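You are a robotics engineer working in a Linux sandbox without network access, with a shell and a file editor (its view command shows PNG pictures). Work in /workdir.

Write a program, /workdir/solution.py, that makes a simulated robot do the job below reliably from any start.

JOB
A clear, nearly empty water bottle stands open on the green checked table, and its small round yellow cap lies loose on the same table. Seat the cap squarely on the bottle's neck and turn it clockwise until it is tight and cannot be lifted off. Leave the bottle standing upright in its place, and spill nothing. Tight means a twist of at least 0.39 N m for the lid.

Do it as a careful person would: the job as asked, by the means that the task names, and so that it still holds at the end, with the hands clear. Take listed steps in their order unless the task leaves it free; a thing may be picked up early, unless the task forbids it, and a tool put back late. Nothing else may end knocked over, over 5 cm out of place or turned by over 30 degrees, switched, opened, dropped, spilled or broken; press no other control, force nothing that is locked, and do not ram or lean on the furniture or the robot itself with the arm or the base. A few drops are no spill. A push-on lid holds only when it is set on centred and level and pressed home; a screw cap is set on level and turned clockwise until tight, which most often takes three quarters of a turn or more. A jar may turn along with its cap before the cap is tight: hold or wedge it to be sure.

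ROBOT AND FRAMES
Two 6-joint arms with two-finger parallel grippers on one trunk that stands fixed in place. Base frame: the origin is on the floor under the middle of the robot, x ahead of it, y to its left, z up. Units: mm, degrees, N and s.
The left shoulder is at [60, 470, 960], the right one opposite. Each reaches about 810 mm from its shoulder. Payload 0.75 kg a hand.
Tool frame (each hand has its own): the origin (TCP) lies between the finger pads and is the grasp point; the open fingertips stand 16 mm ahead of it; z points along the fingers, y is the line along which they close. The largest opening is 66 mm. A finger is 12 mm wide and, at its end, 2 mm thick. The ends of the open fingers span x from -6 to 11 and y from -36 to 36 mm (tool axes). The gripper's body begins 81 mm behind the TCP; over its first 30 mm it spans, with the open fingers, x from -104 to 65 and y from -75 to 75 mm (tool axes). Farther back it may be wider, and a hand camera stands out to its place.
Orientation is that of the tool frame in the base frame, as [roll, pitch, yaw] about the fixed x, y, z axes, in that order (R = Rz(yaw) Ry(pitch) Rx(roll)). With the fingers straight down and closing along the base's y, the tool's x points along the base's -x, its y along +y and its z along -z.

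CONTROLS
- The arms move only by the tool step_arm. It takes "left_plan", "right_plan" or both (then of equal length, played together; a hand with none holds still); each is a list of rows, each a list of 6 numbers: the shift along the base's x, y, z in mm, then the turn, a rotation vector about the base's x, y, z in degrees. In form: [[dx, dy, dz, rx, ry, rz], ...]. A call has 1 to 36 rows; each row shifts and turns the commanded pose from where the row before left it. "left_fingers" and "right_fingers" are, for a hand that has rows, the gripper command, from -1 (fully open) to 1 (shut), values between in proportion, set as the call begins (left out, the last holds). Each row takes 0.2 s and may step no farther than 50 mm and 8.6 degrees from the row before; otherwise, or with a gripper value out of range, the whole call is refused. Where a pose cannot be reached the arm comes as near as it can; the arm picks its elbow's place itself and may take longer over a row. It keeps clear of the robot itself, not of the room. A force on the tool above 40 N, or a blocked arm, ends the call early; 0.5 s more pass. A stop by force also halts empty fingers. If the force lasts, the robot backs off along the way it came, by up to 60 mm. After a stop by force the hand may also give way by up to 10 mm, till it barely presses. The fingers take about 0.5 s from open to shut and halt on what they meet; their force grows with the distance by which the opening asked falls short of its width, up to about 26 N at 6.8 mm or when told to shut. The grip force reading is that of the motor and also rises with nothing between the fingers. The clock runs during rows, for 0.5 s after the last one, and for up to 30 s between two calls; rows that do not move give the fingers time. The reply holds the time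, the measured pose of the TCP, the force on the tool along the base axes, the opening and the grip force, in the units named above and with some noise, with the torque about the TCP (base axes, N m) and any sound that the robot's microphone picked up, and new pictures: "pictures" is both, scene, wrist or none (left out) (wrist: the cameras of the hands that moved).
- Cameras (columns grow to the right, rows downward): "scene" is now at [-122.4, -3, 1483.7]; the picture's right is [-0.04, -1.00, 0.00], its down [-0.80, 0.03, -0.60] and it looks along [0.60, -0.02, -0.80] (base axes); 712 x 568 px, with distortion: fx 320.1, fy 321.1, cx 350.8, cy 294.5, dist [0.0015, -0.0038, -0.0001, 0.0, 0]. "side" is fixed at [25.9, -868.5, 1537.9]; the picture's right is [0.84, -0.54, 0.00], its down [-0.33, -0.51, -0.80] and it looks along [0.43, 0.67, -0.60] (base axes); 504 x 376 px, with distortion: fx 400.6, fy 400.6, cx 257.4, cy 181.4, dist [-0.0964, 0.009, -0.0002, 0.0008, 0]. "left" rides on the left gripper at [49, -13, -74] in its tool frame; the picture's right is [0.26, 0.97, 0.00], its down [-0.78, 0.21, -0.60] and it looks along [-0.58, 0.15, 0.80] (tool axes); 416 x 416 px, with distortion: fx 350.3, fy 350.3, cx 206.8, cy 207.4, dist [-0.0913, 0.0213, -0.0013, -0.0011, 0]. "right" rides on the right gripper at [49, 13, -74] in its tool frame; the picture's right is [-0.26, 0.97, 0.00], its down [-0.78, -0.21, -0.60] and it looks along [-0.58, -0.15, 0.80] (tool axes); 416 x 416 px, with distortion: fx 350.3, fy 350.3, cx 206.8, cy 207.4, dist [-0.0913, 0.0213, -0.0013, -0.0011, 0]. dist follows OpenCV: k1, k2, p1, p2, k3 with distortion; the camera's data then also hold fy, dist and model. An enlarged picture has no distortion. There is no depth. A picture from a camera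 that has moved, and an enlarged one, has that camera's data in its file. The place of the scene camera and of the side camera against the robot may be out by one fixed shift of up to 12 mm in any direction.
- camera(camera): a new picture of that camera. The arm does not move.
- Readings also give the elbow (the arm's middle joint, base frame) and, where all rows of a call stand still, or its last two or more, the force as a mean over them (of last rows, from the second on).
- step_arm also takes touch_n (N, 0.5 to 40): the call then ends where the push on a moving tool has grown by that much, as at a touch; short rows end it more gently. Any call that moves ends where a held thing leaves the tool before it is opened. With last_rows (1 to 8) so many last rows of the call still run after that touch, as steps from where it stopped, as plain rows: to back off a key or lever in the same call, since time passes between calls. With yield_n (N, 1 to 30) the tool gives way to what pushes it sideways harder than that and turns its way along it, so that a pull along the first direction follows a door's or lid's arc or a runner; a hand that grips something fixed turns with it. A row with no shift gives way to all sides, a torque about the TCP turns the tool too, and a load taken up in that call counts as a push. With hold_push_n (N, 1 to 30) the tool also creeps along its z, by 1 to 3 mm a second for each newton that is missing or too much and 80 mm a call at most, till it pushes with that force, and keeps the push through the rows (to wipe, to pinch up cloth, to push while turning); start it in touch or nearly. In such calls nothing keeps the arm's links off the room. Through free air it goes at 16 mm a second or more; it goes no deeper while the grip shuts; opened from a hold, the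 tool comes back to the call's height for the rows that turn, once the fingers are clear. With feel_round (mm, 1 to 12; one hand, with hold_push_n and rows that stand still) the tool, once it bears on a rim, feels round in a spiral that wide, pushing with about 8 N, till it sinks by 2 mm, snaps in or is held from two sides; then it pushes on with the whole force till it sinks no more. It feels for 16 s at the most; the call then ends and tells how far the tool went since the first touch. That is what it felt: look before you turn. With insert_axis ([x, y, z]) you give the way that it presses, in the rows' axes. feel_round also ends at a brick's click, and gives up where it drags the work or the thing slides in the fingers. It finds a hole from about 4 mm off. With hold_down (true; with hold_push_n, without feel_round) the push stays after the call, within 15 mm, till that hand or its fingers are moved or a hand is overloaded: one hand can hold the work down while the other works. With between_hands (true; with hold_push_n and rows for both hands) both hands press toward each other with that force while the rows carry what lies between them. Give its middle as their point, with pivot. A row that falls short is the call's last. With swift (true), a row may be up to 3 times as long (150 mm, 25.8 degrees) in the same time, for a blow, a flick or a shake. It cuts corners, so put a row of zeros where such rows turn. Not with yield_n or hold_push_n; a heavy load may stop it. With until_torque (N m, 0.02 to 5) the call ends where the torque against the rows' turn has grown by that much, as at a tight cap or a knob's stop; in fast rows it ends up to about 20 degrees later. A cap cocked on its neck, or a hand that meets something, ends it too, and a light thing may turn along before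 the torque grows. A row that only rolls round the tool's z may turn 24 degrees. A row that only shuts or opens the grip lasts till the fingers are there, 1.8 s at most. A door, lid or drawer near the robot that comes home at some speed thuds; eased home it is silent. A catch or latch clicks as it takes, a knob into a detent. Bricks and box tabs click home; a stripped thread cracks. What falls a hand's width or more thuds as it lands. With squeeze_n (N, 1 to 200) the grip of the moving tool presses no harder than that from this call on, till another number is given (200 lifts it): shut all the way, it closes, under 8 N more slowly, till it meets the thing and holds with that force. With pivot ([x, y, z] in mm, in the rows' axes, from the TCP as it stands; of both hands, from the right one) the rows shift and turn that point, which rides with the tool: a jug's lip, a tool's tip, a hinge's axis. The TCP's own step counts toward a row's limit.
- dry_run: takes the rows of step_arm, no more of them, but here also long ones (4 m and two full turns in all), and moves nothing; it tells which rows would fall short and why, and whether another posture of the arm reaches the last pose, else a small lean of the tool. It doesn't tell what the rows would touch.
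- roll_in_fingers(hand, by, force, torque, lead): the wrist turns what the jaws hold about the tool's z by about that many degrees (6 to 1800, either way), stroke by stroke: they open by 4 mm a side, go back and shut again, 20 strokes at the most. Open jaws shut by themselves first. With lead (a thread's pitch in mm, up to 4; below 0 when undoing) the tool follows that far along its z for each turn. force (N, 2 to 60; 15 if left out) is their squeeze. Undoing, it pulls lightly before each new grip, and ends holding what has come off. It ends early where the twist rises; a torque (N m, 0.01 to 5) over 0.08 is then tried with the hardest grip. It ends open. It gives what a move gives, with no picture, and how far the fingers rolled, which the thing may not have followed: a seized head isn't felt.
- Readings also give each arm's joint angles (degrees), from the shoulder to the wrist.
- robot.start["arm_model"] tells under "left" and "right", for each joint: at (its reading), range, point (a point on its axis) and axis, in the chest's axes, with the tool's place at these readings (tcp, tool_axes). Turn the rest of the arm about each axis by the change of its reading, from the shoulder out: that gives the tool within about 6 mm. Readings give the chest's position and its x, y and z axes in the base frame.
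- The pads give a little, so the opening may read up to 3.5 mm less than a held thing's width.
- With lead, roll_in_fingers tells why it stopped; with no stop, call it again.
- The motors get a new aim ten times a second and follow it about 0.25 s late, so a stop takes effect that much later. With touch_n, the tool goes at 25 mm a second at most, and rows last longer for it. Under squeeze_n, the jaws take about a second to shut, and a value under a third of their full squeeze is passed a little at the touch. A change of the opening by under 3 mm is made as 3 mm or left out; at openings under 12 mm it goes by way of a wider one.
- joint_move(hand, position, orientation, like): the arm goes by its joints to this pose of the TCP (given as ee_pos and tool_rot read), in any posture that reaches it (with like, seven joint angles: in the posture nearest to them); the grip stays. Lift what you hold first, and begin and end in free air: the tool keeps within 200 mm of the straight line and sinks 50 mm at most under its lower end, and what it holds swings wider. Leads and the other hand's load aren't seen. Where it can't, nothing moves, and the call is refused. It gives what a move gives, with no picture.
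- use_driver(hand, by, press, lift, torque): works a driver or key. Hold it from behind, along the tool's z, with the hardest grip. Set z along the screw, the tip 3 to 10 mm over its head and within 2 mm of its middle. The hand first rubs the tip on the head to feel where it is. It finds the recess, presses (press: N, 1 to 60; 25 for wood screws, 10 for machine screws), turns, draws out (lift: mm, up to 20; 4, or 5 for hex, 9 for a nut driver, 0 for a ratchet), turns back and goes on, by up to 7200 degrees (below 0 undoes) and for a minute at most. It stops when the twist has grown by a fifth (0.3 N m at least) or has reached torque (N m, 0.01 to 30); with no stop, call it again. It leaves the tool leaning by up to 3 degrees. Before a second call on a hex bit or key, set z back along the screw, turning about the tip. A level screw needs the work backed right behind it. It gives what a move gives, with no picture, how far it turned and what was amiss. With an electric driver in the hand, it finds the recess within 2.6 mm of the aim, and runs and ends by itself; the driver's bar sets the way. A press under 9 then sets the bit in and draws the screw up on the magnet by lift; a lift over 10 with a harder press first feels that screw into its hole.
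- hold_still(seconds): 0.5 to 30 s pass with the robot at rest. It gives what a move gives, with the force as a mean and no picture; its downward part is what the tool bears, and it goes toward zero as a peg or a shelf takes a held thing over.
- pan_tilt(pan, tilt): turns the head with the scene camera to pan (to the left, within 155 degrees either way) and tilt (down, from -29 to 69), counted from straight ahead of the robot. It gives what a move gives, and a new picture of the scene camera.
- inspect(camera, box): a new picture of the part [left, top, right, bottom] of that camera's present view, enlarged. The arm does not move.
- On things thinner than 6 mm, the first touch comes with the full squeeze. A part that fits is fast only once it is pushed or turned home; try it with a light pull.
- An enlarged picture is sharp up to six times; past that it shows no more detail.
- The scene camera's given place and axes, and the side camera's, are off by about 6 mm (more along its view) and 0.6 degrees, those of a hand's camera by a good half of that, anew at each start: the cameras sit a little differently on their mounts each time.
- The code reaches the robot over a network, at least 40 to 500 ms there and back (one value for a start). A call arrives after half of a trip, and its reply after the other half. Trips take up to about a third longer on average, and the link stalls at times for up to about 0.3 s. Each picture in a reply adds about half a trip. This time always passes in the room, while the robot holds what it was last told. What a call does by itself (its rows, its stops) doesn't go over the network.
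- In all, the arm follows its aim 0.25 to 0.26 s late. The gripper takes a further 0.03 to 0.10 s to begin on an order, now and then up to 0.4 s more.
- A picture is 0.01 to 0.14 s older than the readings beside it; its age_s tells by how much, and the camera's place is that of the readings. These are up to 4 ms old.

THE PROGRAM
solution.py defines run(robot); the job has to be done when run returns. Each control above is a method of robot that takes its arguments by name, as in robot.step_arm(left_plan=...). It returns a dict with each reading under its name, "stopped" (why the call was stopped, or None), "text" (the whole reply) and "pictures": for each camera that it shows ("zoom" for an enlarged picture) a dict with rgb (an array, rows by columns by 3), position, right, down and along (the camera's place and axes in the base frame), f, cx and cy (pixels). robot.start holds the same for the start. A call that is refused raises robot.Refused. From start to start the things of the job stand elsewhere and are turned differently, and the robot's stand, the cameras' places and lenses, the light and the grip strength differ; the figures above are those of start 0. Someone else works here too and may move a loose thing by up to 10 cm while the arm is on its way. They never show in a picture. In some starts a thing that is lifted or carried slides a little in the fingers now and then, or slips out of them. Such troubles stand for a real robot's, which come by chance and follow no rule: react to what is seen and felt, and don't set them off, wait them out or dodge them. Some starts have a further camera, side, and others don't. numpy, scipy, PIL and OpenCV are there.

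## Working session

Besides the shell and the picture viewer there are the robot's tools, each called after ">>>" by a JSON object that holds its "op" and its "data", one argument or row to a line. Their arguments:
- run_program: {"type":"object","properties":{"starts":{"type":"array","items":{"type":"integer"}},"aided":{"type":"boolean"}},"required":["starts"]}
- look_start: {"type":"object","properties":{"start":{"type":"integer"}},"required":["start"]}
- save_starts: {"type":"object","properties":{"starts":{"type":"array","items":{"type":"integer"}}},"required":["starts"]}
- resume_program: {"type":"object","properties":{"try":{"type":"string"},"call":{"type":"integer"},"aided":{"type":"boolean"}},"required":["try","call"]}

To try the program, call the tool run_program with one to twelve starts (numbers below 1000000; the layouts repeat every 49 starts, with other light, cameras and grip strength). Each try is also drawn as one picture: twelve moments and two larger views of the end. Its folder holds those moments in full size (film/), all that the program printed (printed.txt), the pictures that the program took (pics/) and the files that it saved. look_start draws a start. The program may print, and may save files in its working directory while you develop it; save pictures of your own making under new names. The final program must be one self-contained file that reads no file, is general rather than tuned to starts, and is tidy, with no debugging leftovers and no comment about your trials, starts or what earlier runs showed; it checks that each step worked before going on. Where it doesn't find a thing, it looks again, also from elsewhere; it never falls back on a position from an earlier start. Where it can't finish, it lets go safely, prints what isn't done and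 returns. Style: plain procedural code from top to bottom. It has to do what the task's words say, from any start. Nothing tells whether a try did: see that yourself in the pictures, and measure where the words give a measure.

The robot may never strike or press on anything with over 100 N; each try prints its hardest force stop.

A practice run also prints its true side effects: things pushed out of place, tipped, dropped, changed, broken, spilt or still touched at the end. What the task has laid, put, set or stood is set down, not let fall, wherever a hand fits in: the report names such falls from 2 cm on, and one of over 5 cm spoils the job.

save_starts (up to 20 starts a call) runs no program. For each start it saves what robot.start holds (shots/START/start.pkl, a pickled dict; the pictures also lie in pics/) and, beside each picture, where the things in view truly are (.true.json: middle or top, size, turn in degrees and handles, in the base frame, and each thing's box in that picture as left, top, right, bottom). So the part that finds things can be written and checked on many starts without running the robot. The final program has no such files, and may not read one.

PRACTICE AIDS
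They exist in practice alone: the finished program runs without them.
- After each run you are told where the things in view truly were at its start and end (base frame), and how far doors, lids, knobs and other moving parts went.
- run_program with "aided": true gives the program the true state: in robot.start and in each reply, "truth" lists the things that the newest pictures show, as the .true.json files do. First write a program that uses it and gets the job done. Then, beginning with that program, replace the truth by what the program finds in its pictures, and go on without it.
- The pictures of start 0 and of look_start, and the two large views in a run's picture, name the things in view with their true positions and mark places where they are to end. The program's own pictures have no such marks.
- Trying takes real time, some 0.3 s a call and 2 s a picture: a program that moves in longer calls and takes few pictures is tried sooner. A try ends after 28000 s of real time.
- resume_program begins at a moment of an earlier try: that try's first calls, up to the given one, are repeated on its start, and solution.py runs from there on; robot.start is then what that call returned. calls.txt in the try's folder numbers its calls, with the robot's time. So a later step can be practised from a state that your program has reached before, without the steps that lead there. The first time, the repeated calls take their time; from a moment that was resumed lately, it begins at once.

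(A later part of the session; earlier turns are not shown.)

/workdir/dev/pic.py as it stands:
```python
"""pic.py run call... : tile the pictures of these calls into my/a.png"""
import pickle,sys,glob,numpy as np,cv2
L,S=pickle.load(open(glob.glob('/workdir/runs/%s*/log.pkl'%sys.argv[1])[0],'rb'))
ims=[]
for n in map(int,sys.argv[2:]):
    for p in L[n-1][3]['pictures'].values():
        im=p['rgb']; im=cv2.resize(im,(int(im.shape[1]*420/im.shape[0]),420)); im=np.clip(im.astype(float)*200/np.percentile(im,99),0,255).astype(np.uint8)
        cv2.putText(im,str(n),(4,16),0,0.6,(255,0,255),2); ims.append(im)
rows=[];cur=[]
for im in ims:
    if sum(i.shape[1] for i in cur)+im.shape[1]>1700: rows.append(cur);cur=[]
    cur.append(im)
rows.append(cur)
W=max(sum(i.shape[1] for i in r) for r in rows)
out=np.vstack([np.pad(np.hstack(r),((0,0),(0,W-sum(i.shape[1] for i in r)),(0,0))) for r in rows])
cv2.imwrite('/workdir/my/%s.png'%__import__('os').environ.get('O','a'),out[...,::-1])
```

```bash
cd /workdir && cat dev/job.py
```

```text
# ---------------------------------------------------------------- steps for either hand

def park(hand):
    if hand == "left":
        go(hand, np.array([330.0, 420.0, 1100.0]), fingers_down(0))
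    else:
        go(hand, np.array([420.0, -400.0, 1100.0]), fingers_level(75))


def let_go(hand):
    """Open the hand, draw it straight back from whatever it is near, and park it."""
    set_fingers(hand, 66.0)
    position, axes = pose(hand)
    if position[2] < 1020.0:
        position = position - 90.0 * axes[:, 2]
        go(hand, position, axes, pace=15.0)
        if hand == "right":
            go(hand, np.r_[position[:2], 1080.0], axes)
    park(hand)


def holds(hand):
    return 18.0 < reading(hand, "opening") < 62.0 and reading(hand, "grasp_force") > 8.0


def locate(shape, height):
    """Look for a thing with the head, then with the free left hand from above. Gives its place or None."""
    for pan, tilt in ((0, 48), (10, 42), (-10, 54)):
        call("pan_tilt", pan=pan, tilt=tilt)
        place = search("scene", shape, height)
        if place is not None:
            return place
    if not holds("left"):
        for x, y, yaw in ((300, 300, -50), (480, 330, -90), (260, 140, -20)):
            go("left", np.array([x, y, 1100.0]), fingers_down(yaw))
            calibrate_lean("left", snap("left"))
            place = search("left", shape, height)
            if place is not None:
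                break
        park("left")
    return place


def grip(hand, shape, place, axes, standoffs, part=0):
    """Close in on the cap or the neck, measuring it anew at each stop, and shut the fingers on it."""
    in_hand = CAP_GRIP if hand == "left" else NECK_GRIP
    for stop in range(len(standoffs) + 5):
        back = standoffs[stop] if stop < len(standoffs) else 0.0
        go(hand, place - axes @ in_hand - back * axes[:, 2], axes, 4.0 if back else 1.3, 15.0)
        place = look(hand, shape, place, 20.0, part)
        if place is None:
            raise Setback("the thing before the %s hand is not where it was" % hand)
        position, now_axes = pose(hand)
        miss = abs((place - position) @ now_axes - in_hand).max()
        note("in hand", (place - position) @ now_axes)
        if miss < 1.8:
            break
    if miss > 4.0:
        raise Setback("the %s hand does not settle round the thing" % hand)
    bear_down(hand, 0.0)
    set_fingers(hand, 40.0)
    if not 24.0 < set_fingers(hand, 0.0) < 38.0:
        raise Setback("the %s hand has missed its grip" % hand)
    return place


def set_down(hand):
    """Lower the hand until the table stops what it holds, take the push off again, and open it."""
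    position, axes = pose(hand)
    go(hand, position - 5.0 * UP, axes)
    heights = [pose(hand)[0][2]]
    while len(heights) < 3 or heights[-3] - heights[-1] > 4.0:
        if step(hand, [[0, 0, -2.0, 0, 0, 0]] * 3 + [STILL])["stopped"] or len(heights) > 14:
            raise Setback("the %s hand does not find the table" % hand)
        heights.append(pose(hand)[0][2])
    push = 6.0 * (len(heights) - 1) - (heights[0] - heights[-1])
    step(hand, [[0, 0, push / 2, 0, 0, 0]] * 2)
    set_fingers(hand, 66.0)


# ---------------------------------------------------------------- the bottle

def bottle_yaw(ring):
    """The direction from which the right arm takes the bottle most easily."""
    def strain(yaw):
        axes = fingers_level(yaw)
        total = 0.2 * abs(yaw - WORK_YAW)
        for position in (ring - 15.0 * UP, ring - 150.0 * axes[:, 2]):
            joints = joint_angles("right", position, axes)
            total += max(abs(wrist_reach("right", position, axes) - 440.0) - 140.0, 0.0)
            total += 5.0 * max(abs(joints[3] - 100.0) - 60.0, 0.0) + 5.0 * max(joints[4] - 110.0, 0.0)
        return total

    return min(range(40, 125, 5), key=strain)


def hand_yaw():
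    forward = pose("right")[1][:, 2]
    return np.degrees(np.arctan2(forward[1], forward[0]))


def bottle_shape():
    return CAPPED if state["cap"] in ("started", "tight") else RING


def grip_neck(axes, standoffs=()):
    state["ring"] = grip("right", bottle_shape(), state["ring"], axes, standoffs)
    bear_down("right", 0.7)


def take_bottle():
    """Find the bottle wherever it stands now and grip its neck."""
    for _ in range(4):
        ring = locate(bottle_shape(), RING_Z)
        if ring is None:
            raise CannotFinish("the bottle is not to be seen standing on the table")
        try:
            axes = fingers_level(bottle_yaw(ring))
            go("right", ring - 150.0 * axes[:, 2] + 130.0 * UP, axes)
            go("right", ring - 150.0 * axes[:, 2] + 40.0 * UP, axes)
            ring = look("right", bottle_shape(), ring, 65.0)
            if ring is None:
                raise Setback("the bottle is not where the head saw it")
            state["ring"] = ring
            grip_neck(axes, (80.0, 35.0))
            return
        except Setback as trouble:
            print("Taking the bottle again:", trouble)
            let_go("right")
    raise CannotFinish("the bottle could not be gripped")


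def carry_bottle(spot, yaw):
    """Carry the bottle low over the table, stand it on a spot and see that it stands between the open fingers."""
    for _ in range(3):
        try:
            position, axes = pose("right")
            go("right", position + CARRY_HEIGHT * UP, axes, 5.0, 10.0)
            start, start_yaw = position + axes @ NECK_GRIP + CARRY_HEIGHT * UP, hand_yaw()
            way = np.r_[spot - start[:2], 0.0]
            legs = int(np.linalg.norm(way) / 70.0) + 1
            for share in np.arange(1, legs + 1) / legs:
                axes = fingers_level(start_yaw + share * (yaw - start_yaw))
                go("right", start + share * way - axes @ NECK_GRIP, axes, 7.0, 15.0)
            calibrate_lean("right", snap("right"))
            go("right", start + way - axes @ NECK_GRIP, axes, 4.0, 15.0)
            set_down("right")
            position, axes = pose("right")
            ring = look("right", bottle_shape(), position + axes @ NECK_GRIP, 25.0)
            if ring is None:
                raise Setback("the bottle does not stand between the fingers")
            state["ring"] = ring
            return
        except Setback as trouble:
            print("Carrying the bottle again:", trouble)
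            if holds("right"):
                set_down("right")
            let_go("right")
            take_bottle()
    raise CannotFinish("the bottle could not be carried")


def move_bottle(spot, yaw, rise=0.0):
    """Stand the bottle on a spot and hold it there by the neck, the fingers pointing up by rise."""
    for _ in range(3):
        carry_bottle(spot, yaw)
        try:
            grip_neck(fingers_level(yaw, rise))
            return
        except Setback as trouble:
            print("Taking the bottle again:", trouble)
            let_go("right")
            take_bottle()
    raise CannotFinish("the bottle could not be held where it was put")


def at_work_spot():
    return np.linalg.norm(state["ring"][:2] - WORK_SPOT - state["skew"]) < 25.0 and abs(hand_yaw() - WORK_YAW) < 8.0


def grip_shoulder():
    """Shift the grip down to the bottle's wider shoulder, where it holds against the twist."""
    if reading("right", "opening") < 40.0:
        position, axes = pose("right")
        set_fingers("right", 66.0)
        go("right", position - 28.0 * UP, axes, 6.0, 6.0)
        if not 40.0 < set_fingers("right", 0.0) < 63.0:
            raise CannotFinish("the right hand has missed the bottle's shoulder")
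        bear_down("right", 1.3)


# ---------------------------------------------------------------- picking up the cap

def cap_axes(cap):
    """The most upright way for the left hand to reach the cap, and its tilt."""
    outward = cap - SHOULDER["left"]
    for tilt in (0, 8, 16, 24, 32, 40):
        axes = fingers_down(np.degrees(np.arctan2(outward[1], outward[0])), tilt)
        if wrist_reach("left", cap - axes @ CAP_GRIP, axes) < 588.0:
            return axes, tilt
    raise CannotFinish("the cap lies out of reach")


def lay_cap_down(axes):
    """Lay the held cap on a free spot, where the left hand can take it squarely."""
    position, now_axes = pose("left")
    if position[2] > RING_Z:
        go("left", np.r_[position[:2], 1060.0], now_axes, pace=15.0)
        go("left", np.r_[CAP_SPOT, 1060.0], axes)
    for height, pace in ((120.0, 30.0), (30.0, 15.0)):
        go("left", np.r_[CAP_SPOT, CAP_Z + height] - axes @ CAP_GRIP, axes, 6.0, pace)
    set_down("left")


def free_left_hand():
    """Leave the cap on the neck if it is on its thread, else on the table, and take the hand away."""
    if state["cap"] == "held":
        state["cap"] = "loose"
        if holds("left"):
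            try:
                lay_cap_down(fingers_down(0))
            except Setback as trouble:
                print("Laying the cap down:", trouble)
    let_go("left")


def take_cap_from_bottle():
    """Pick up a cap that has been left lying on the bottle's mouth. Tells whether it was there."""
    mouth = state["ring"] + np.r_[-state["skew"], CAP_ON_RIM]
    go("left", mouth + [-25.0, 0.0, 90.0], fingers_down(0))
    cap = look("left", CAP, mouth, 45.0, part=1)
    if cap is None:
        park("left")
        return False
    grip("left", CAP, cap, fingers_down(0), (50.0, 20.0), part=1)
    state["cap"] = "held"
    go("left", cap + 80.0 * UP, fingers_down(0), pace=10.0)
    return True


def take_cap():
    """Find the cap, stand the bottle aside if it is in the way, and pick the cap up level."""
    while state["cap"] == "loose":
        cap = locate(CAP, CAP_Z)
        if cap is None and at_work_spot() and take_cap_from_bottle():
            return
        if cap is None or cap[1] - state["ring"][1] + state["skew"][1] < 200.0:
            aside = np.array([440.0, -200.0 if cap is None else min(cap[1] - 240.0, -100.0)]) + state["skew"]
            move_bottle(aside, bottle_yaw(np.r_[aside, RING_Z]))
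            cap = locate(CAP, CAP_Z)
        if cap is None:
            raise CannotFinish("the cap is not to be seen on the table")
        axes = cap_axes(cap)[0]
        go("left", cap - 120.0 * axes[:, 2], axes)
        cap = look("left", CAP, cap, 50.0)
        if cap is None:
            raise Setback("the cap is not where the head saw it")
        axes, tilt = cap_axes(cap)
        cap = grip("left", CAP, cap + 0.1 * tilt * UP, axes, (60.0, 25.0))
        state["cap"] = "held"
        go("left", cap - 120.0 * axes[:, 2], axes, pace=15.0)
        if tilt:
            lay_cap_down(axes)
            state["cap"] = "loose"
            let_go("left")
    go("left", np.array([380.0, 300.0, 1060.0]), fingers_down(0))


# ---------------------------------------------------------------- seating the cap

def cap_place():
    position, axes = pose("left")
    return position + axes @ CAP_GRIP


def check_cap_held():
    if not holds("left"):
        raise Setback("the cap has left the fingers")


def lower_anew(shift, swing=np.zeros(3)):
    """Rise and come down on the same path every time, so that friction acts alike, but shifted and turned."""
    position, axes = read_pose("left")
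    aim = position + axes @ CAP_GRIP + shift - turn(swing) @ axes @ CAP_GRIP
    rise, resting = np.array([1.0, -2.5, -2.0, 1.2, 4.5, 1.2]), np.array([1, 1, 0, 1, 0, 1])
    change = (joint_angles("left", aim, turn(swing) @ axes) - joint_angles("left", position, axes)
              - resting * lead_of("left"))
    slack, shares = resting * np.sign(rise) * FRICTION_BAND, 0.78 ** np.arange(12)
    changes = [rise / 2] * 2 + [change / 2] * 2 + list(-np.outer(shares / shares.sum(), rise + slack))
    stopped = step("left", joint_rows("left", changes + [STILL] * 2 + [slack]))["stopped"]
    state["lead"]["left"] = (np.zeros(6), 0.0)
    if stopped:
        raise Setback("the left arm was " + stopped)


def hover_over_neck(ring_by_head):
    """Look past the held cap at the neck and bring the cap over it. Gives the ring as the left hand sees it."""
    axes = fingers_down(0)
    for vantage in ((-29, -84, 170), (0, -55, 150), (-50, -110, 170), (10, -100, 150), (-30, -50, 150)):
        go("left", ring_by_head - axes @ vantage, axes, 8.0)
        ring = look("left", RING, ring_by_head, 75.0)
        if ring is not None:
            break
    else:
        raise Setback("the left hand's camera does not show the neck")
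    go("left", ring - axes @ [0.0, -45.0, 75.0], axes, 6.0)
    closer = look("left", RING, ring, 30.0)
    ring = ring if closer is None else closer
    go("left", ring + (CAP_ON_RIM + 18.0) * UP - axes @ CAP_GRIP, axes, 6.0, 10.0)
    return ring


def press_cap_on(ring):
    """Lower the cap straight down. If the rim stops it short of the thread, lift it again and tell so."""
    descent = 0.0
    for depth in ((cap_place() - ring)[2] - CAP_ON_THREAD + 2.0, 4.0, 4.0):
        step("left", [[0, 0, -depth / 10, 0, 0, 0]] * 10 + [STILL] * 2)
        descent += depth
        note("above seat", round((cap_place() - ring)[2] - CAP_ON_THREAD, 1))
        check_cap_held()
        if (cap_place() - ring)[2] < CAP_ON_THREAD + 2.0:
            return True
    step("left", [[0, 0, descent / 4, 0, 0, 0]] * 4)
    lower_anew(np.zeros(3))
    return False


def seat_cap():
    """Centre and level the cap over the rim by sight, and lower it until it rests on the thread."""
    check_cap_held()
    ring_by_head = locate(RING, RING_Z)
    if ring_by_head is None:
        raise Setback("the head does not see the neck")
    ring = hover_over_neck(ring_by_head)
    hover, tolerance, unseen = (CAP_ON_RIM + 4.5) * UP, 0.6, 0
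    for above in (4.0, 1.0):
        lower_anew(ring + hover + above * UP - cap_place())
    for _ in range(20):
        check_cap_held()
        sight = cap_over_neck(ring_by_head, cap_place() - ring)
        if sight is None:
            unseen += 1
            if unseen > 4:
                raise Setback("the cameras do not show the cap over the neck")
            lower_anew(-3.0 * UP)
            continue
        offset, tilt = sight
        ring = cap_place() - offset
        if abs(turn_vector(turn(-tilt) @ pose("left")[1] @ fingers_down(0).T)[1]) > 10.0:
            raise Setback("the cap sits askew in the fingers")
        level = np.linalg.norm(tilt) < 3.0
        if np.hypot(*offset[:2]) > tolerance or not level or abs(offset[2] - hover[2]) > 3.0:
            lower_anew(0.85 * (hover - offset), -0.75 * tilt * (not level))
            tolerance += 0.04
        elif press_cap_on(ring):
            return
    raise Setback("the cap does not go onto the neck")


# ---------------------------------------------------------------- turning the cap

def twist():
    """The torque that the left wrist puts on the cap, clockwise from above."""
    return -read_pose("left")[1][:, 2] @ reading("left", "moment")


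def wrist_roll():
    return reading("left", "joint angles")[6]


def turn_cap(angle, pace, rise=0.0, **options):
    """Turn the left hand clockwise about the upright through the cap. Tells how far it went."""
    before = wrist_roll()
    count = int(np.ceil(abs(angle) / pace))
    row = np.r_[rise * UP, -angle * state["lean"]["left"].T @ UP] / count
    step("left", [row] * count + [STILL] * 2, pivot=(read_pose("left")[1] @ CAP_GRIP).tolist(), **options)
    return before - wrist_roll()


def regrip_cap():
    """Let go of the cap on the neck, turn the hand back and grip the cap squarely."""
    grip_shoulder()
    cap = cap_place()
    for _ in range(3):
        try:
            set_fingers("left", 66.0)
            go("left", pose("left")[0] + 12.0 * UP, pose("left")[1], 7.0)
            turn_cap(wrist_roll() - 40.5, 8.0)
            grip("left", CAP, cap, fingers_down(0), (8.0,), part=1)
            return
        except Setback as trouble:
            print("Gripping the cap again:", trouble)
    raise CannotFinish("the cap could not be gripped again on the neck")


def cap_is_fast():
    """Pull lightly at the cap and see whether the hands stay as far apart as they were."""
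    gap = pose("left")[0][2] - pose("right")[0][2]
    step("left", [[0, 0, 3.0, 0, 0, 0]] * 7 + [STILL] * 2)
    note("pull", round(pose("left")[0][2] - pose("right")[0][2] - gap, 1))
    if pose("left")[0][2] - pose("right")[0][2] > gap + 6.0:
        return False
    step("left", [[0, 0, -3.0, 0, 0, 0]] * 7 + [STILL] * 2)
    return True


def tighten_cap(running):
    """Twist the cap in small steps until it is well past tight or something slips. Tells the twist reached."""
    grip_shoulder()
    twists = [0.0]
    while len(twists) < 20 and max(twists) < 1.45 * TIGHT and np.argmax(twists) >= len(twists) - 4:
        turn_cap(2.5, 1.3)
        twists.append(twist() - running)
        note("twist", round(twists[-1], 2))
    turn_cap(-2.0, 1.0)
    return np.mean(sorted(twists)[-2:])


def screw_cap_on():
    """Turn the seated cap, stroke by stroke, until it is tight. Tells its twist."""
    turned, running, most, tries = 0.0, [], 0.0, 0
    while turned < 1100.0 and tries < 4:
        if wrist_roll() < -105.0 or not holds("left"):
            regrip_cap()
        went = turn_cap(55.0, 5.0, hold_push_n=5, until_torque=0.2)
        turned += went
        note("turned", round(turned), "twist", round(twist(), 2))
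        if not state["reply"]["stopped"]:
            state["cap"] = "started"
            running.append(twist())
        elif turned > 150.0 and running:
            most, tries = max(most, tighten_cap(np.median(running))), tries + 1
            if most > 1.15 * TIGHT:
                break
            regrip_cap()
        elif went < 20.0:
            turn_cap(-turned - 10.0, 5.0, rise=10.0)
            if holds("left") and cap_is_fast():
                raise CannotFinish("the cap has jammed on the neck")
            state["cap"] = "held"
            raise Setback("the cap caught askew on the thread")
    if most < TIGHT:
        raise CannotFinish("the cap's twist reached only %.2f N m" % most)
    if not cap_is_fast():
        raise CannotFinish("the cap lifts off")
    state["cap"] = "tight"
    return most


# ---------------------------------------------------------------- the job

def get_ready():
    """Take both hands out of the head's view and calibrate their cameras."""
    park("left")
    go("right", np.array([430.0, -430.0, 1100.0]), fingers_down(-90))
    for hand in SHOULDER:
        calibrate_mount(hand, snap(hand))
    park("right")


def cap_the_bottle():
    """Pick up the cap, bring the bottle where both hands reach it, and screw the cap on."""
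    for _ in range(8):
        try:
            take_cap()
            if not at_work_spot():
                move_bottle(WORK_SPOT + state["skew"], WORK_YAW, 8.0)
            seat_cap()
            print("The cap is tight, with %.2f N m." % screw_cap_on())
            return
        except Setback as trouble:
            print("Taking the cap again:", trouble)
            free_left_hand()
    raise CannotFinish("the cap could not be put on")


def put_bottle_back():
    """Stand the bottle where it was taken from, turned as it was."""
    if state["home"] is not None and np.linalg.norm(state["ring"][:2] - state["home"]) > 8.0:
        try:
            if not holds("right"):
                raise Setback("the right hand is empty")
            if reading("right", "opening") > 40.0:
                set_down("right")
                grip_neck(fingers_level(WORK_YAW))
        except Setback as trouble:
            print("Taking the bottle again:", trouble)
            let_go("right")
            take_bottle()
        carry_bottle(state["home"], state["home_yaw"])


def free_right_hand():
    if holds("right"):
        set_down("right")
    let_go("right")


def check_result():
    place = None if state["cap"] != "tight" else locate(CAPPED, RING_Z)
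    if place is None:
        raise CannotFinish("no tightly capped bottle is seen standing on the table")
    if np.linalg.norm(place[:2] + state["skew"] - state["home"]) > 35.0:
        raise CannotFinish("the bottle is not back in its place")
    print("The capped bottle stands in its place.")


def do_the_job():
    get_ready()
    take_bottle()
    # The right arm reads places a little off from where the head sees them: that is its skew.
    by_head = locate(RING, RING_Z)
    skew = np.zeros(2) if by_head is None else (state["ring"] - by_head)[:2]
    state.update(home=state["ring"][:2], home_yaw=hand_yaw(), skew=skew)
    cap_the_bottle()


def run(robot):
    state.update(robot=robot, reply=robot.start, gain={}, cap="loose", home=None,
                 lean={hand: np.eye(3) for hand in SHOULDER}, mount={hand: np.zeros(3) for hand in SHOULDER},
                 lead={hand: (np.zeros(6), 0.0) for hand in SHOULDER}, brightest={hand: 0.0 for hand in SHOULDER})
    for part in (do_the_job, free_left_hand, put_bottle_back, free_right_hand, check_result):
        try:
            part()
        except (Setback, CannotFinish, robot.Refused) as trouble:
            print("Not done:", trouble)
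```

```bash
cd /workdir && cat b.sh v.sh t.sh && cat dev/harness.py dev/masks.py dev/sum.py dev/restore.py && ls && ls runs 2>/dev/null | tail -20
```

```text
#!/bin/sh
cd /workdir; cat "$@" dev/harness.py > solution.py; python3 -m py_compile solution.py
#!/bin/sh
# v.sh run from to : compact view of the log
cd /workdir; f=$(ls -d runs/$1*)/full.txt
awk -v a=${2:-0} -v b=${3:-9999} '/^ *[0-9]+ /{n=$1} n>=a&&n<=b' $f | grep -v "${4:-^    fit\|^    lean\|^    mount\|camera \[\|inspect \[}" | sed 's/ M \[[^]]*\]//; s/{.right_fingers.*}//; s/{.left_fingers.*}//; s/{.hold_push.*}//; s/  */ /g; s/\.0 t/ t/g; s/, /,/g' | cut -c1-200
#!/bin/sh
# t.sh "run n n" "run n" ... : tile pictures from several runs in one row/column
cd /workdir; i=0; F=""
for a in "$@"; do i=$((i+1)); O=t$i python3 dev/pic.py $a; F="$F my/t$i.png"; done
python3 - $F <<'P'
import cv2,sys,numpy as np
ims=[cv2.imread(f) for f in sys.argv[1:]]
rows=[];cur=[]
for im in ims:
    if cur and (sum(i.shape[1] for i in cur)+im.shape[1]>1700 or im.shape[0]!=cur[0].shape[0]): rows.append(np.hstack(cur));cur=[]
    cur.append(im)
rows.append(np.hstack(cur)); W=max(r.shape[1] for r in rows)
cv2.imwrite('my/a.png',np.vstack([np.pad(r,((0,0),(0,W-r.shape[1]),(0,0))) for r in rows]))
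P


# ======================= development harness (not part of the final program)
import pickle as _pickle, time as _time
np.set_printoptions(precision=1, suppress=True, linewidth=170)
_LOG = []
_OUT = []
_print = print
def _log(*a):
    _OUT.append(" ".join(str(v) for v in a))
def print(*a):
    _log(*a); _print("[%d]" % len(_LOG), *a)
def note(*a):
    _log("   ", *a)
class _Spy:
    def __init__(s, robot):
        s._r = robot; s.start = robot.start; s.Refused = robot.Refused; s.n = 0
    def __getattr__(s, name):
        f = getattr(s._r, name)
        def g(**kw):
            r = f(**kw); s.n += 1
            _LOG.append((s.n, name, kw, r, {k: _pickle.loads(_pickle.dumps(state.get(k))) for k in ("lean", "mount", "ring", "cap", "lead")}))
            t = ""
            for th in r.get("truth") or []:
                if th["name"] in ("water bottle", "lid"):
                    t += " | %s %s y%s t%s" % (th["name"][-6:], [int(v) for v in th["centre"]], th.get("yaw"), th.get("tilt"))
            if name in ("camera", "inspect", "pan_tilt"):
                _log("%3d %s %s" % (s.n, name, list(kw.values())))
            else:
                h = "left" if "left_plan" in kw or kw.get("hand") == "left" else "right"
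                o = {k: v for k, v in kw.items() if not k.endswith("plan") and k not in ("squeeze_n", "pivot")}
                snd = [l for l in r["text"].split("\n") if "sound" in l or "hear" in l]
                _log("%3d %5.1f %s %s q7 %s F %s M %s op %s/%s %s %s %s%s" % (s.n, r["clock"], h[0].upper(), r[h + "_ee_pos"], r[h + "_joint angles"][6], r[h + "_force"], r[h + "_moment"], r[h + "_opening"], r[h + "_grasp_force"], o or "", (r["stopped"] or "")[:110], snd or "", t))
            return r
        return g
_run = run
def run(robot):
    try:
        _run(_Spy(robot))
    finally:
        open("full.txt", "w").write("\n".join(_OUT))
        _pickle.dump((_LOG, {k: v for k, v in state.items() if k not in ("robot", "cloth")}), open("log.pkl", "wb"))
import pickle,sys,glob,numpy as np,cv2
exec(open('/workdir/dev/core.py').read())
def note(*a): pass
def load(run,n):
    L,S=pickle.load(open(glob.glob('/workdir/runs/%s*/log.pkl'%run)[0],'rb')); state.update(S)
    for m,name,kw,r,st in L[:n]:
        if 'left_ee_pos' in r: state['reply']=r
        if name=='camera': v=as_view(kw['camera'],r['pictures'][kw['camera']])
    state.update(L[min(n,len(L)-1)][4]); _,name,kw,r,_=L[n-1]
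    return as_view(kw['camera'],list(r['pictures'].values())[0])
if __name__=='__main__':
  cols=[]
  for a in sys.argv[1:]:
    run,n,x,y,h,sc=a.split(); x,y,h=int(x),int(y),int(h); v=load(run,int(n))
    rgb=v['rgb']; m=np.zeros(rgb.shape,np.uint8)
    for k,b in enumerate(yellow_blobs(rgb,0.6*float(sc))): m[b[:,1],b[:,0]]=[(255,255,0),(0,255,255),(255,0,255),(255,255,255)][k%4]
    red,green,blue=colours(rgb); hue=(green-blue)/np.maximum(red-blue,1); sat=(red-blue)/(red+blue)
    hv=cv2.applyColorMap(np.clip(hue/1.3*255,0,255).astype(np.uint8),cv2.COLORMAP_TURBO)[...,::-1]*(sat>0.3)[...,None]
    sv=cv2.applyColorMap(np.clip(sat*255,0,255).astype(np.uint8),cv2.COLORMAP_TURBO)[...,::-1]
    cols.append(np.vstack([cv2.resize(np.clip(i,0,255).astype(np.uint8)[max(y-h*2//3,0):max(y-h*2//3,0)+h*4//3,x-h:x+h],(360,240),interpolation=cv2.INTER_NEAREST) for i in (rgb*1.3,m,hv,sv)]))
  cv2.imwrite('/workdir/my/a.png',np.hstack(cols)[...,::-1])
"""sum.py run : one compact summary per start"""
import pickle,sys,glob,re,numpy as np
for d in sorted(sum([glob.glob('/workdir/runs/%s*'%a) for a in sys.argv[1:]],[])):
    try: T=open(d+'/full.txt').read().split('\n'); L,S=pickle.load(open(d+'/log.pkl','rb'))
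    except Exception as e: print(d,e); continue
    s=''
    for l in T:
        l=l.strip()
        if l.startswith('cap over neck'):
            v=[float(x) for x in re.findall(r'-?\d+\.?\d*',l)]; s+=' (%.1f,%.1f,%.0f,t%.0f,s%.1f)'%tuple(v[:5])
        elif l.startswith('above seat'): s+=' S'+l.split()[-1]
        elif l.startswith('turned'): s+=' T'+l.split()[1]
        elif l.startswith('twist'): s+=' '+l.split()[-1].replace('0.','.')
        elif l.startswith('pull'): s+=' P'+l.split()[-1]
    tilt=0;high=0;stops=[]
    for n,name,kw,r,st in L:
        for t in r.get('truth') or []:
            if t['name']=='water bottle': tilt=max(tilt,t['tilt']); high=max(high,t['centre'][2]-856)
        if r.get('stopped') and 'until_torque' not in kw: stops.append('%d:%s'%(n,r['stopped'][:70]))
        snd=[l for l in (r.get('text') or '').split('\n') if re.search('sound|heard|microphone',l)]
        if snd: stops.append('%d:%s'%(n,snd[0][:60]))
    g=[max(r.get(h+'_grasp_force',0) for _,_,_,r,_ in L) for h in ('left','right')]
    print(d.split('/')[-1],'grip',g,'skew',np.round(S.get('skew',0)),'tilt',tilt,'lift',high,stops or '','\n  ',s)

def restore(robot, run, call_no=None):
    import pickle
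    L, S = pickle.load(open("/workdir/runs/%s/log.pkl" % run, "rb"))
    state.update(S); state.update(robot=robot)
    for n, name, kw, r, st in L:
        if call_no is not None and n > call_no: break
        state.update(st)
        if "left_ee_pos" in r: state["reply"] = r
        if name == "camera" and kw["camera"] == "scene" and "cloth" not in state: as_view("scene", r["pictures"]["scene"])
        if name == "inspect" and "cloth" not in state:
            state["cloth"] = map_cloth(as_view("scene", r["pictures"]["zoom"]))
    state["lead"] = {h: v if isinstance(v, tuple) else (v, state["reply"]["clock"] - 3) for h, v in state["lead"].items()}
def truth(name):
    return [t for t in state["reply"]["truth"] if t["name"] == name][0]
def fine(n, d=-1.0):
    out = []
    for k in range(n):
        r = step("left", [[0, 0, 0, 0, 0, d]] * 2 + [STILL] * 3)
        out.append("%.1f L %.2f R %.2f lid %s z %s bottle %s t%s rel %s %s" % (r["left_joint angles"][6], r["left_moment"][2], r["right_moment"][2], truth("lid")["yaw"], truth("lid")["centre"][2], truth("water bottle")["yaw"], truth("water bottle")["tilt"], truth("lid")["yaw"] - truth("water bottle")["yaw"], r["text"].split("head pan")[1][20:].replace("\n", " ")[:80]))
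    print("\n".join(out))
__pycache__
b.sh
dev
my
pics
runs
shots
solution.py
start0
t.sh
v.sh
016_start6
017_start6
018_start6
019_start6
020_start6
021_start6
022_start6
023_start6
024_start6
025_start6
026_start0
026_start4
026_start5
026_start6
027_start17
027_start2
027_start30
027_start40
027_start48
027_start8
```

```bash
cd /workdir && python3 dev/sum.py 027 && ./v.sh 027_start2 105 145
```

```text
027_start17 grip [31.7, 31.9] skew [ 2. -2.] tilt 4 lift 25.0  
    (-2.8,1.9,28,t1,s0.7) (-0.2,0.7,28,t1,s0.7) (-0.4,0.3,23,t1,s0.7) S0.4 T55 T110 T165 T220 T271 -.03 .39 .44 .4 .44 .43 .51 .6 P0.1
027_start2 grip [27.7, 28.0] skew [-9. 13.] tilt 2 lift 31.0 ['134:stopped in row 3 (left hand): the force on the tool passed its limit a', '402:stopped in row 4 (left hand): the force on the tool passed its limit a'] 
    (-9.4,-0.1,42,t-81,s0.5) (-12.1,-1.1,40,t-86,s0.5) (-13.2,-1.7,43,t-94,s0.5) (-11.6,-1.4,40,t-84,s0.5) (-13.6,-0.7,41,t-85,s0.5) (-1.1,4.5,31,t2,s0.6) (-0.6,-1.6,26,t-0,s0.8) (0.2,-1.6,25,t-0,s0.8) (-0.0,1.1,26,t-0,s0.8) (0.7,-0.4,23,t-0,s0.8) (-0.6,1.1,26,t-0,s0.8) (1.2,-1.1,25,t-0,s0.8) (-1.4,0.4,24,t0,s0.8) (0.3,0.1,27,t0,s0.8) S6.8 S7.0 S7.0 (0.4,0.4,27,t0,s0.8) S6.7 S6.7 S6.8 (0.3,0.5,25,t1,s0.8) S6.4 S6.5 S6.6 (0.2,0.9,24,t1,s0.8) S0.3 T55 T110 T165 T220 T255 -.05 .45 .49 .46 .4 .4 .52 .55 .53 .58 P-0.2
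027_start30 grip [33.6, 34.0] skew [ -2. -14.] tilt 3 lift 35.0 ['96:stopped in row 4 (left hand): the force on the tool passed its limit a'] 
    (-1.4,2.1,30,t-1,s0.8) (-0.9,1.1,24,t-1,s0.7) (0.2,-0.3,25,t-0,s0.7) S6.2 S6.3 S6.3 (0.9,-0.9,25,t-0,s0.7) (-0.7,1.0,25,t-0,s0.7) (0.5,-0.1,25,t-1,s0.7) S1.3 T55 T110 T165 T220 T257 -.02 .47 .48 .54 .54 .47 .44 .38 .49 P-0.2
027_start40 grip [0.2, 0.2] skew 0 tilt 0 lift 0  
   
027_start48 grip [31.5, 31.7] skew [-7.  2.] tilt 6 lift 36.0  
    (-1.8,3.1,32,t-2,s0.4) (-1.7,1.9,28,t0,s0.6) (-0.5,-0.6,25,t0,s0.7) (0.5,3.7,27,t-1,s0.4) (0.4,2.2,22,t-0,s0.7) (1.2,-1.4,26,t-0,s0.6) (0.1,-0.3,25,t-0,s0.6) S-0.1 T56 T111 T165 T221 T255 .09 .44 .52 .55 .65 P3.0
027_start8 grip [0.3, 0.2] skew 0 tilt 0 lift 0  
   
106 124.7 L [479.5,61.3,862.5] q7 -0.3 F [-15.0,14.3,1.3] op 66.0/0.0 | bottle [426,-186,857] y97 t0 | lid [500,50,756] y-90 t0
109 127.4 L [494.8,50.4,825.5] q7 -1.9 F [-19.8,19.9,1.0] op 66.0/0.2 | bottle [426,-186,857] y97 t0 | lid [500,50,756] y-90 t0
 in hand [ 3.6 -0.1 71.2]
112 130.0 L [498.5,45.8,789.3] q7 -1.4 F [-20.3,18.3,2.5] op 66.0/0.1 | bottle [425,-186,857] y97 t0 | lid [500,50,756] y-90 t0
 in hand [ 4.7 0.8 33.9]
115 132.2 L [498.8,47.5,767.5] q7 -1.4 F [-0.4,-1.3,13.5] op 65.8/0.0 | bottle [425,-186,857] y97 t0 | lid [500,50,756] y-90 t0
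 in hand [ 0.4 -0.4 12.5]
118 135.0 L [499.1,47.3,767.6] q7 -0.9 F [10.3,-12.3,10.1] op 65.8/0.1 | bottle [425,-186,857] y97 t0 | lid [500,50,756] y-90 t0
119 136.8 L [500.6,48.2,767.4] q7 -1.2 F [13.3,-13.0,7.7] op 41.7/4.6 | bottle [425,-186,857] y97 t0 | lid [500,50,756] y-90 t0
120 138.7 L [500.8,48.2,767.6] q7 -1.6 F [-18.6,17.9,5.4] op 30.4/27.3 | bottle [425,-186,857] y97 t0 | lid [502,52,757] y-91 t0
121 141.3 L [483.0,57.4,855.3] q7 -2.4 F [1.1,-0.7,-7.7] op 30.4/26.5 | bottle [425,-186,857] y97 t0 | lid [484,61,845] y-92 t2
122 142.9 L [488.6,57.6,872.2] q7 -1.8 F [-0.2,-1.1,-8.0] op 30.4/27.2 | bottle [425,-186,857] y97 t0 | lid [490,61,862] y-91 t0
123 146.1 L [422.0,363.3,911.6] q7 -37.6 F [14.6,-4.1,-2.8] op 30.4/26.6 | bottle [425,-186,857] y97 t0 | lid [422,364,901] y-91 t3
124 147.4 L [420.5,371.3,900.1] q7 -36.3 F [3.2,-0.4,4.4] op 30.4/27.1 | bottle [425,-186,857] y97 t0 | lid [421,372,890] y-91 t2
125 148.7 L [418.9,371.1,888.5] q7 -35.7 F [-11.8,4.1,-0.5] op 30.4/26.8 | bottle [425,-186,857] y97 t0 | lid [419,372,878] y-91 t0
126 150.9 L [419.2,369.2,801.2] q7 -39.2 F [2.2,-1.4,5.9] op 30.4/27.2 | bottle [425,-186,857] y97 t0 | lid [419,370,791] y-91 t1
127 152.1 L [419.3,369.3,795.7] q7 -39.3 F [2.8,-0.2,6.0] op 30.4/26.9 | bottle [425,-186,857] y97 t0 | lid [419,370,785] y-91 t1
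128 153.6 L [419.1,369.2,789.0] q7 -39.6 F [3.3,0.2,6.4] op 30.4/27.1 | bottle [425,-186,857] y97 t0 | lid [419,370,779] y-91 t1
129 155.1 L [418.6,369.3,783.2] q7 -39.9 F [3.1,0.8,6.4] op 30.4/26.9 | bottle [425,-186,857] y97 t0 | lid [419,370,773] y-91 t1
130 156.5 L [418.9,369.2,777.3] q7 -40.2 F [2.1,0.5,6.3] op 30.4/27.2 | bottle [425,-186,857] y97 t0 | lid [419,370,767] y-91 t1
131 157.9 L [418.9,368.9,771.9] q7 -40.4 F [1.5,0.6,5.1] op 30.4/27.4 | bottle [425,-186,857] y97 t0 | lid [419,370,762] y-91 t1
132 159.4 L [418.7,369.0,767.3] q7 -40.7 F [-3.5,1.8,15.2] op 30.4/27.0 | bottle [424,-186,857] y97 t0 | lid [419,370,757] y-91 t1
133 160.8 L [419.1,369.2,766.8] q7 -40.7 F [-8.0,3.3,33.0] op 30.4/26.9 | bottle [424,-187,857] y97 t0 | lid [419,370,757] y-91 t1
134 162.0 L [418.9,369.1,767.3] q7 -40.0 F [-0.1,-0.6,5.5] op 30.4/26.6 stopped in row 3 (left hand): the force on the tool passed its limit at 49 N (the readings are from after the | bottle [424,-187
Taking the cap again: the left hand does not find the table
135 164.7 L [424.0,370.9,889.6] q7 14.7 F [1.0,0.1,-10.0] op 30.4/27.0 | bottle [424,-186,857] y97 t0 | lid [422,372,879] y-47 t8
136 167.1 L [421.2,369.4,802.7] q7 14.2 F [-0.2,-1.0,4.9] op 30.4/26.8 | bottle [424,-186,857] y97 t0 | lid [420,371,793] y-47 t7
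137 168.3 L [418.9,370.0,796.9] q7 14.2 F [2.2,-1.8,5.6] op 30.4/27.1 | bottle [424,-186,857] y97 t0 | lid [417,372,787] y-47 t8
138 169.9 L [419.2,370.2,790.9] q7 14.1 F [1.2,-1.1,6.4] op 30.4/26.9 | bottle [424,-186,857] y97 t0 | lid [417,372,781] y-47 t8
139 171.3 L [418.7,370.6,784.9] q7 14.1 F [1.9,-1.3,5.3] op 30.4/27.2 | bottle [424,-186,857] y97 t0 | lid [417,372,775] y-47 t8
140 172.8 L [418.9,370.5,778.6] q7 14.1 F [0.3,-0.1,5.4] op 30.4/27.2 | bottle [424,-186,857] y97 t0 | lid [417,372,769] y-47 t8
141 174.2 L [418.2,370.7,772.1] q7 14.1 F [-0.1,1.4,5.8] op 30.4/27.2 | bottle [424,-186,857] y97 t0 | lid [417,372,762] y-47 t8
142 175.7 L [419.2,370.7,768.1] q7 14.1 F [-1.6,-0.2,10.9] op 30.4/26.7 | bottle [424,-187,857] y97 t0 | lid [417,372,758] y-47 t8
143 177.1 L [420.1,370.3,767.7] q7 14.2 F [-8.2,1.9,23.3] op 30.4/27.0 | bottle [424,-187,857] y97 t0 | lid [418,372,758] y-47 t7
144 178.6 L [421.2,370.5,765.6] q7 14.2 F [-11.7,1.6,29.0] op 30.3/26.1 | bottle [424,-187,857] y97 t0 | lid [419,372,757] y-47 t1
145 179.6 L [421.0,370.4,765.9] q7 14.2 F [-1.4,0.1,7.4] op 30.3/27.2 | bottle [424,-187,857] y97 t0 | lid [419,372,757] y-47 t1
```

```bash
cd /workdir && ./v.sh 027_start2 146 222 "^    lean\|^    mount\|^    fit [cr]" | cut -c1-170
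```

```text
146 181.5 L [420.1,366.4,766.4] q7 14.1 F [-0.8,-3.0,5.0] op 65.1/0.0 | bottle [424,-187,857] y97 t0 | lid [419,372,756] y-47 t0
147 183.1 L [420.1,366.4,766.4] q7 14.1 F [-0.2,-2.9,5.3] op 65.3/0.0 | bottle [424,-187,857] y97 t0 | lid [419,372,756] y-47 t0
148 185.3 L [415.5,373.1,850.1] q7 14.1 F [0.5,-0.3,-9.6] op 66.0/0.1 | bottle [424,-187,857] y97 t0 | lid [419,372,756] y-47 t0
149 188.2 L [337.2,418.7,1104.6] q7 8.9 F [2.1,-1.2,-7.5] op 66.0/0.0 | bottle [424,-187,857] y97 t0 | lid [419,372,756] y-47 t0
150 pan_tilt [0,48]
151 camera ['scene']
152 inspect ['scene',[176,171,525,450]]
153 inspect ['scene',[379,230,499,325]]
154 inspect ['scene',[381,223,500,318]]
155 inspect ['scene',[160,279,279,374]]
156 193.7 L [422.5,361.5,877.0] q7 -2.5 F [-9.6,3.7,3.0] op 66.0/0.1 | bottle [424,-186,857] y97 t0 | lid [419,372,756] y-47 t0
157 camera ['left']
158 inspect ['left',[189,13,278,102]]
159 196.3 L [421.3,371.5,824.0] q7 -1.5 F [2.1,-1.3,6.0] op 66.0/0.2 | bottle [424,-186,857] y97 t0 | lid [419,372,756] y-47 t0
160 camera ['left']
161 inspect ['left',[157,40,269,152]]
 in hand [ 1.3 -0.8 69.6]
162 198.8 L [421.2,372.1,789.8] q7 -0.3 F [2.7,0.2,5.7] op 66.0/0.0 | bottle [424,-186,857] y97 t0 | lid [419,372,756] y-47 t0
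163 camera ['left']
164 inspect ['left',[142,61,278,197]]
 in hand [ 0.6 -2.1 35.5]
165 201.2 L [420.3,370.5,765.9] q7 -1.0 F [1.6,-0.3,10.7] op 65.8/0.1 | bottle [424,-187,857] y97 t0 | lid [419,372,756] y-47 t0
166 camera ['left']
167 inspect ['left',[139,86,299,246]]
 in hand [ 0.3 0.2 11.3]
168 204.1 L [420.3,370.4,766.1] q7 -0.9 F [2.0,0.1,2.3] op 65.6/0.1 | bottle [424,-187,857] y97 t0 | lid [419,372,756] y-47 t0
169 205.9 L [419.9,369.8,766.1] q7 -1.0 F [2.7,-1.4,0.1] op 39.8/0.2 | bottle [424,-187,857] y97 t0 | lid [419,372,756] y-47 t0
170 207.8 L [419.9,369.8,766.1] q7 -0.6 F [0.8,-0.2,-0.1] op 30.3/26.9 | bottle [424,-187,857] y97 t0 | lid [419,371,757] y-46 t0
171 210.4 L [420.1,370.5,869.3] q7 -1.4 F [0.3,-0.4,-8.7] op 30.3/27.5 | bottle [424,-187,857] y97 t0 | lid [419,372,860] y-47 t0
172 212.9 L [389.0,297.0,1061.0] q7 26.6 F [2.0,0.2,-7.8] op 30.3/26.7 | bottle [424,-187,857] y97 t0 | lid [388,299,1051] y-32 t2
173 214.5 R [427.7,-194.5,946.7] q7 30.5 F [9.7,2.7,-11.1] op 30.1/27.2 | bottle [422,-187,872] y97 t1 | lid [388,299,1052] y-32 t2
174 216.6 R [426.1,-125.1,950.6] q7 28.8 F [-9.9,-6.7,3.7] op 30.1/26.5 | bottle [422,-118,876] y96 t1 | lid [388,298,1053] y-32 t2
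175 218.6 R [425.0,-58.5,950.4] q7 27.2 F [-9.2,-7.5,4.0] op 30.1/27.2 | bottle [422,-52,876] y94 t1 | lid [388,298,1054] y-32 t2
176 220.7 R [422.5,11.8,948.2] q7 26.5 F [-9.0,-9.6,4.1] op 30.1/26.9 | bottle [420,18,874] y93 t2 | lid [388,298,1054] y-32 t2
177 222.8 R [418.9,80.3,948.7] q7 25.8 F [-8.4,-13.8,4.4] op 30.1/27.2 | bottle [417,86,874] y92 t1 | lid [388,298,1055] y-32 t2
178 224.8 R [416.1,149.4,946.3] q7 26.3 F [-11.5,-17.9,3.9] op 30.1/26.9 | bottle [414,156,872] y91 t1 | lid [388,298,1055] y-32 t2
179 camera ['right']
180 226.5 R [417.2,149.1,947.6] q7 28.8 F [-4.8,-6.2,-3.9] op 30.1/26.9 | bottle [414,155,873] y91 t1 | lid [388,298,1056] y-32 t2
181 227.7 R [415.5,149.4,949.4] q7 29.0 F [10.6,13.3,-5.7] op 30.1/27.3 | bottle [412,157,875] y92 t0 | lid [388,298,1056] y-32 t2
182 228.9 R [415.2,148.8,949.9] q7 27.7 F [2.5,4.0,4.1] op 30.1/27.2 | bottle [413,157,876] y92 t1 | lid [388,298,1056] y-32 t2
183 230.4 R [415.4,148.8,941.3] q7 27.2 F [-2.1,-6.0,4.5] op 30.1/27.1 | bottle [413,157,868] y92 t0 | lid [388,298,1057] y-32 t2
184 231.8 R [415.2,148.6,936.3] q7 26.7 F [-2.5,-3.7,4.3] op 30.1/27.0 | bottle [412,156,862] y92 t0 | lid [388,298,1057] y-32 t2
185 233.3 R [415.0,148.4,930.7] q7 26.2 F [-3.0,-5.3,4.4] op 30.1/26.7 | bottle [412,156,857] y92 t0 | lid [388,298,1057] y-32 t2
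186 234.7 R [414.8,148.3,930.6] q7 25.7 F [-5.8,-8.9,7.9] op 30.1/27.3 | bottle [412,156,857] y92 t1 | lid [388,298,1057] y-32 t2
187 236.3 R [414.4,148.7,930.4] q7 25.3 F [-9.8,-13.1,8.2] op 29.9/27.6 | bottle [412,157,857] y92 t1 | lid [388,298,1057] y-32 t2
188 237.3 R [414.7,148.8,930.5] q7 26.0 F [3.8,4.4,0.1] op 29.9/27.3 | bottle [412,157,857] y92 t0 | lid [388,298,1058] y-32 t2
189 239.2 R [414.6,148.5,927.9] q7 26.3 F [4.6,4.2,-0.6] op 66.0/0.1 | bottle [412,157,856] y92 t0 | lid [388,298,1058] y-32 t2
190 camera ['right']
191 inspect ['right',[87,19,273,205]]
192 241.3 R [414.2,153.3,930.0] q7 21.2 F [-8.7,-14.9,7.4] op 66.0/0.0 | bottle [412,157,856] y92 t0 | lid [388,298,1058] y-32 t2
193 242.5 R [415.2,153.0,930.2] q7 21.4 F [-8.4,-12.2,6.6] op 66.0/0.2 | bottle [412,157,856] y92 t0 | lid [388,298,1058] y-32 t2
194 camera ['right']
195 inspect ['right',[93,32,279,218]]
 in hand [17.1 1.1 3.8]
196 245.1 R [415.5,153.2,929.8] q7 21.5 F [-2.5,-3.5,1.1] op 66.0/0.1 | bottle [412,157,856] y92 t0 | lid [388,298,1058] y-32 t2
197 247.1 R [415.4,153.2,929.7] q7 21.5 F [2.1,1.7,0.1] op 40.0/0.0 | bottle [412,157,856] y92 t0 | lid [388,298,1058] y-32 t2
198 248.9 R [415.5,153.2,929.8] q7 21.6 F [-2.6,-3.5,-0.1] op 30.8/26.4 | bottle [411,158,857] y92 t0 | lid [388,298,1059] y-32 t2
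199 250.7 R [415.4,152.8,929.7] q7 21.4 F [4.1,6.1,2.8] op 30.6/27.2 | bottle [411,157,857] y92 t1 | lid [388,298,1059] y-32 t2
200 pan_tilt [0,48]
201 camera ['scene']
202 inspect ['scene',[176,171,525,450]]
203 inspect ['scene',[229,234,348,329]]
204 254.5 L [389.5,229.8,1119.6] q7 34.0 F [-12.9,11.3,-11.0] op 30.3/27.0 | bottle [411,157,857] y92 t1 | lid [389,232,1110] y-32 t1
205 camera ['left']
206 inspect ['left',[56,17,127,88]]
207 257.0 L [408.2,198.2,1028.9] q7 37.3 F [0.9,-0.3,6.0] op 30.3/27.1 | bottle [411,157,857] y92 t1 | lid [408,201,1019] y-31 t1
208 camera ['left']
209 inspect ['left',[57,17,166,125]]
210 259.9 L [409.6,152.2,999.8] q7 41.6 F [-12.1,12.4,-4.1] op 30.3/26.6 | bottle [411,157,857] y92 t1 | lid [410,155,990] y-30 t1
211 264.8 L [411.3,150.7,992.4] q7 41.6 F [3.1,-3.5,2.5] op 30.3/26.8 | bottle [411,157,857] y92 t0 | lid [411,154,983] y-31 t1
212 269.6 L [411.8,154.5,991.1] q7 41.1 F [6.0,-6.2,4.5] op 30.3/27.4 | bottle [411,157,857] y92 t0 | lid [412,157,982] y-31 t1
213 camera ['right']
214 inspect ['right',[39,0,298,259]]
 fit neck right [-1.5 0.3 -0.1] 1.0
215 camera ['scene']
216 inspect ['scene',[226,228,345,323]]
 fit neck scene [-5.7 -1.9 5.3] 0.95
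 cap over neck [-9.38,-0.13,41.69,-80.77] share 0.47 83
Taking the cap again: the cap sits askew in the fingers
217 272.7 L [412.7,154.6,1058.9] q7 40.4 F [-16.3,14.0,-10.3] op 30.3/26.8 | bottle [411,157,857] y92 t0 | lid [413,157,1049] y-31 t1
218 275.5 L [419.5,369.8,1057.6] q7 13.9 F [15.5,-6.7,5.8] op 30.3/27.0 | bottle [411,157,857] y92 t0 | lid [419,370,1048] y-31 t0
219 277.8 L [417.7,371.4,890.4] q7 15.5 F [1.3,0.2,5.8] op 30.3/27.1 | bottle [411,157,857] y92 t0 | lid [417,372,881] y-30 t1
220 280.2 L [415.1,371.6,796.0] q7 15.7 F [1.9,-1.1,6.1] op 30.3/26.6 | bottle [411,157,857] y92 t0 | lid [414,373,787] y-30 t1
221 281.5 L [417.4,371.3,795.6] q7 15.7 F [-11.1,3.2,3.4] op 30.3/27.1 | bottle [411,157,857] y92 t0 | lid [417,373,786] y-30 t1
222 282.8 L [418.1,370.8,790.8] q7 15.7 F [-1.8,-0.3,5.1] op 30.3/26.9 | bottle [411,157,857] y92 t0 | lid [418,373,781] y-30 t1
```

```bash
cd /workdir && cat dev/offneck.py; ./t.sh "027_start2 213 214 216"
```

```text
import pickle,sys,glob,numpy as np,cv2
src=open('/workdir/dev/core.py').read(); exec(src)
np.set_printoptions(precision=2,suppress=True,linewidth=170)
def note(*a): print('   ',*a)
ims=[]
for run in sys.argv[1:]:
    L,S=pickle.load(open(glob.glob('/workdir/runs/%s*/log.pkl'%run)[0],'rb'))
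    state.update(S)
    for i,(n,name,kw,r,st) in enumerate(L):
        if 'left_ee_pos' in r: state['reply']=r
        if name=='camera' and kw['camera']=='right' and i+3<len(L) and L[i+2][1]=='camera' and L[i+2][2]['camera']=='scene' and L[i+3][1]=='inspect':
            state.update(st)
            t={x['name']:x for x in state['reply'].get('truth') or []}
            tr=np.array(t['lid']['centre'])-np.array(t['water bottle']['centre'])-[0,0,93] if t else np.array([0,0,27.])
            views={}
            for cam,k in (('right',i),('scene',i+2)):
                as_view(cam,L[k][3]['pictures'][cam]); views[cam]=as_view(cam,L[k+1][3]['pictures']['zoom'])
            snap=lambda cam: L[i if cam=='right' else i+2][3]['pictures'][cam]
            enlarge=lambda cam,*a: views[cam]
            v=views['scene']; b=max(large_blobs(v,state['ring']),key=lambda b:b[:,1].max()*(len(b)>300))
            low=b[b[:,1]>b[:,1].max()-3].mean(0); seen=on_level(v,[low],RING_Z-2)[0]+[15.7,2,2]
            print(run,n,'truth',tr)
            try:
                off,tilt=cap_over_neck(seen,np.array([0,0,max(tr[2],20)]))
            except Setback as e: print(e); continue
            row=[]
            for cam,part,rg in (('right',-1,state['ring']),('scene',1,seen)):
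                nn=note; note=lambda *a:None
                ring,edge=cap_and_ring(cam,rg,off,part); note=nn
                v=views[cam]; im=np.clip(v['rgb']*1.3,0,255).astype(np.uint8).copy()
                for pts in (ring+shape_points(RING), ring+off+shape_points(CAP)@turn(tilt).T):
                    for p in project(v,pts): cv2.circle(im,tuple(np.round(p).astype(int)),1,(255,0,255),-1)
                c=project(v,ring+off/2)[0]; h=int(32*pixels_per_mm(v,ring))
                M=np.array([[200/h,0,200-c[0]*200/h],[0,200/h,200-c[1]*200/h]])
                row.append(cv2.warpAffine(im,M,(400,400)))
            ims.append(np.vstack(row))
cv2.imwrite('/workdir/my/a.png',np.hstack(ims[:: max(1,len(ims)//4)][:4])[...,::-1])
```

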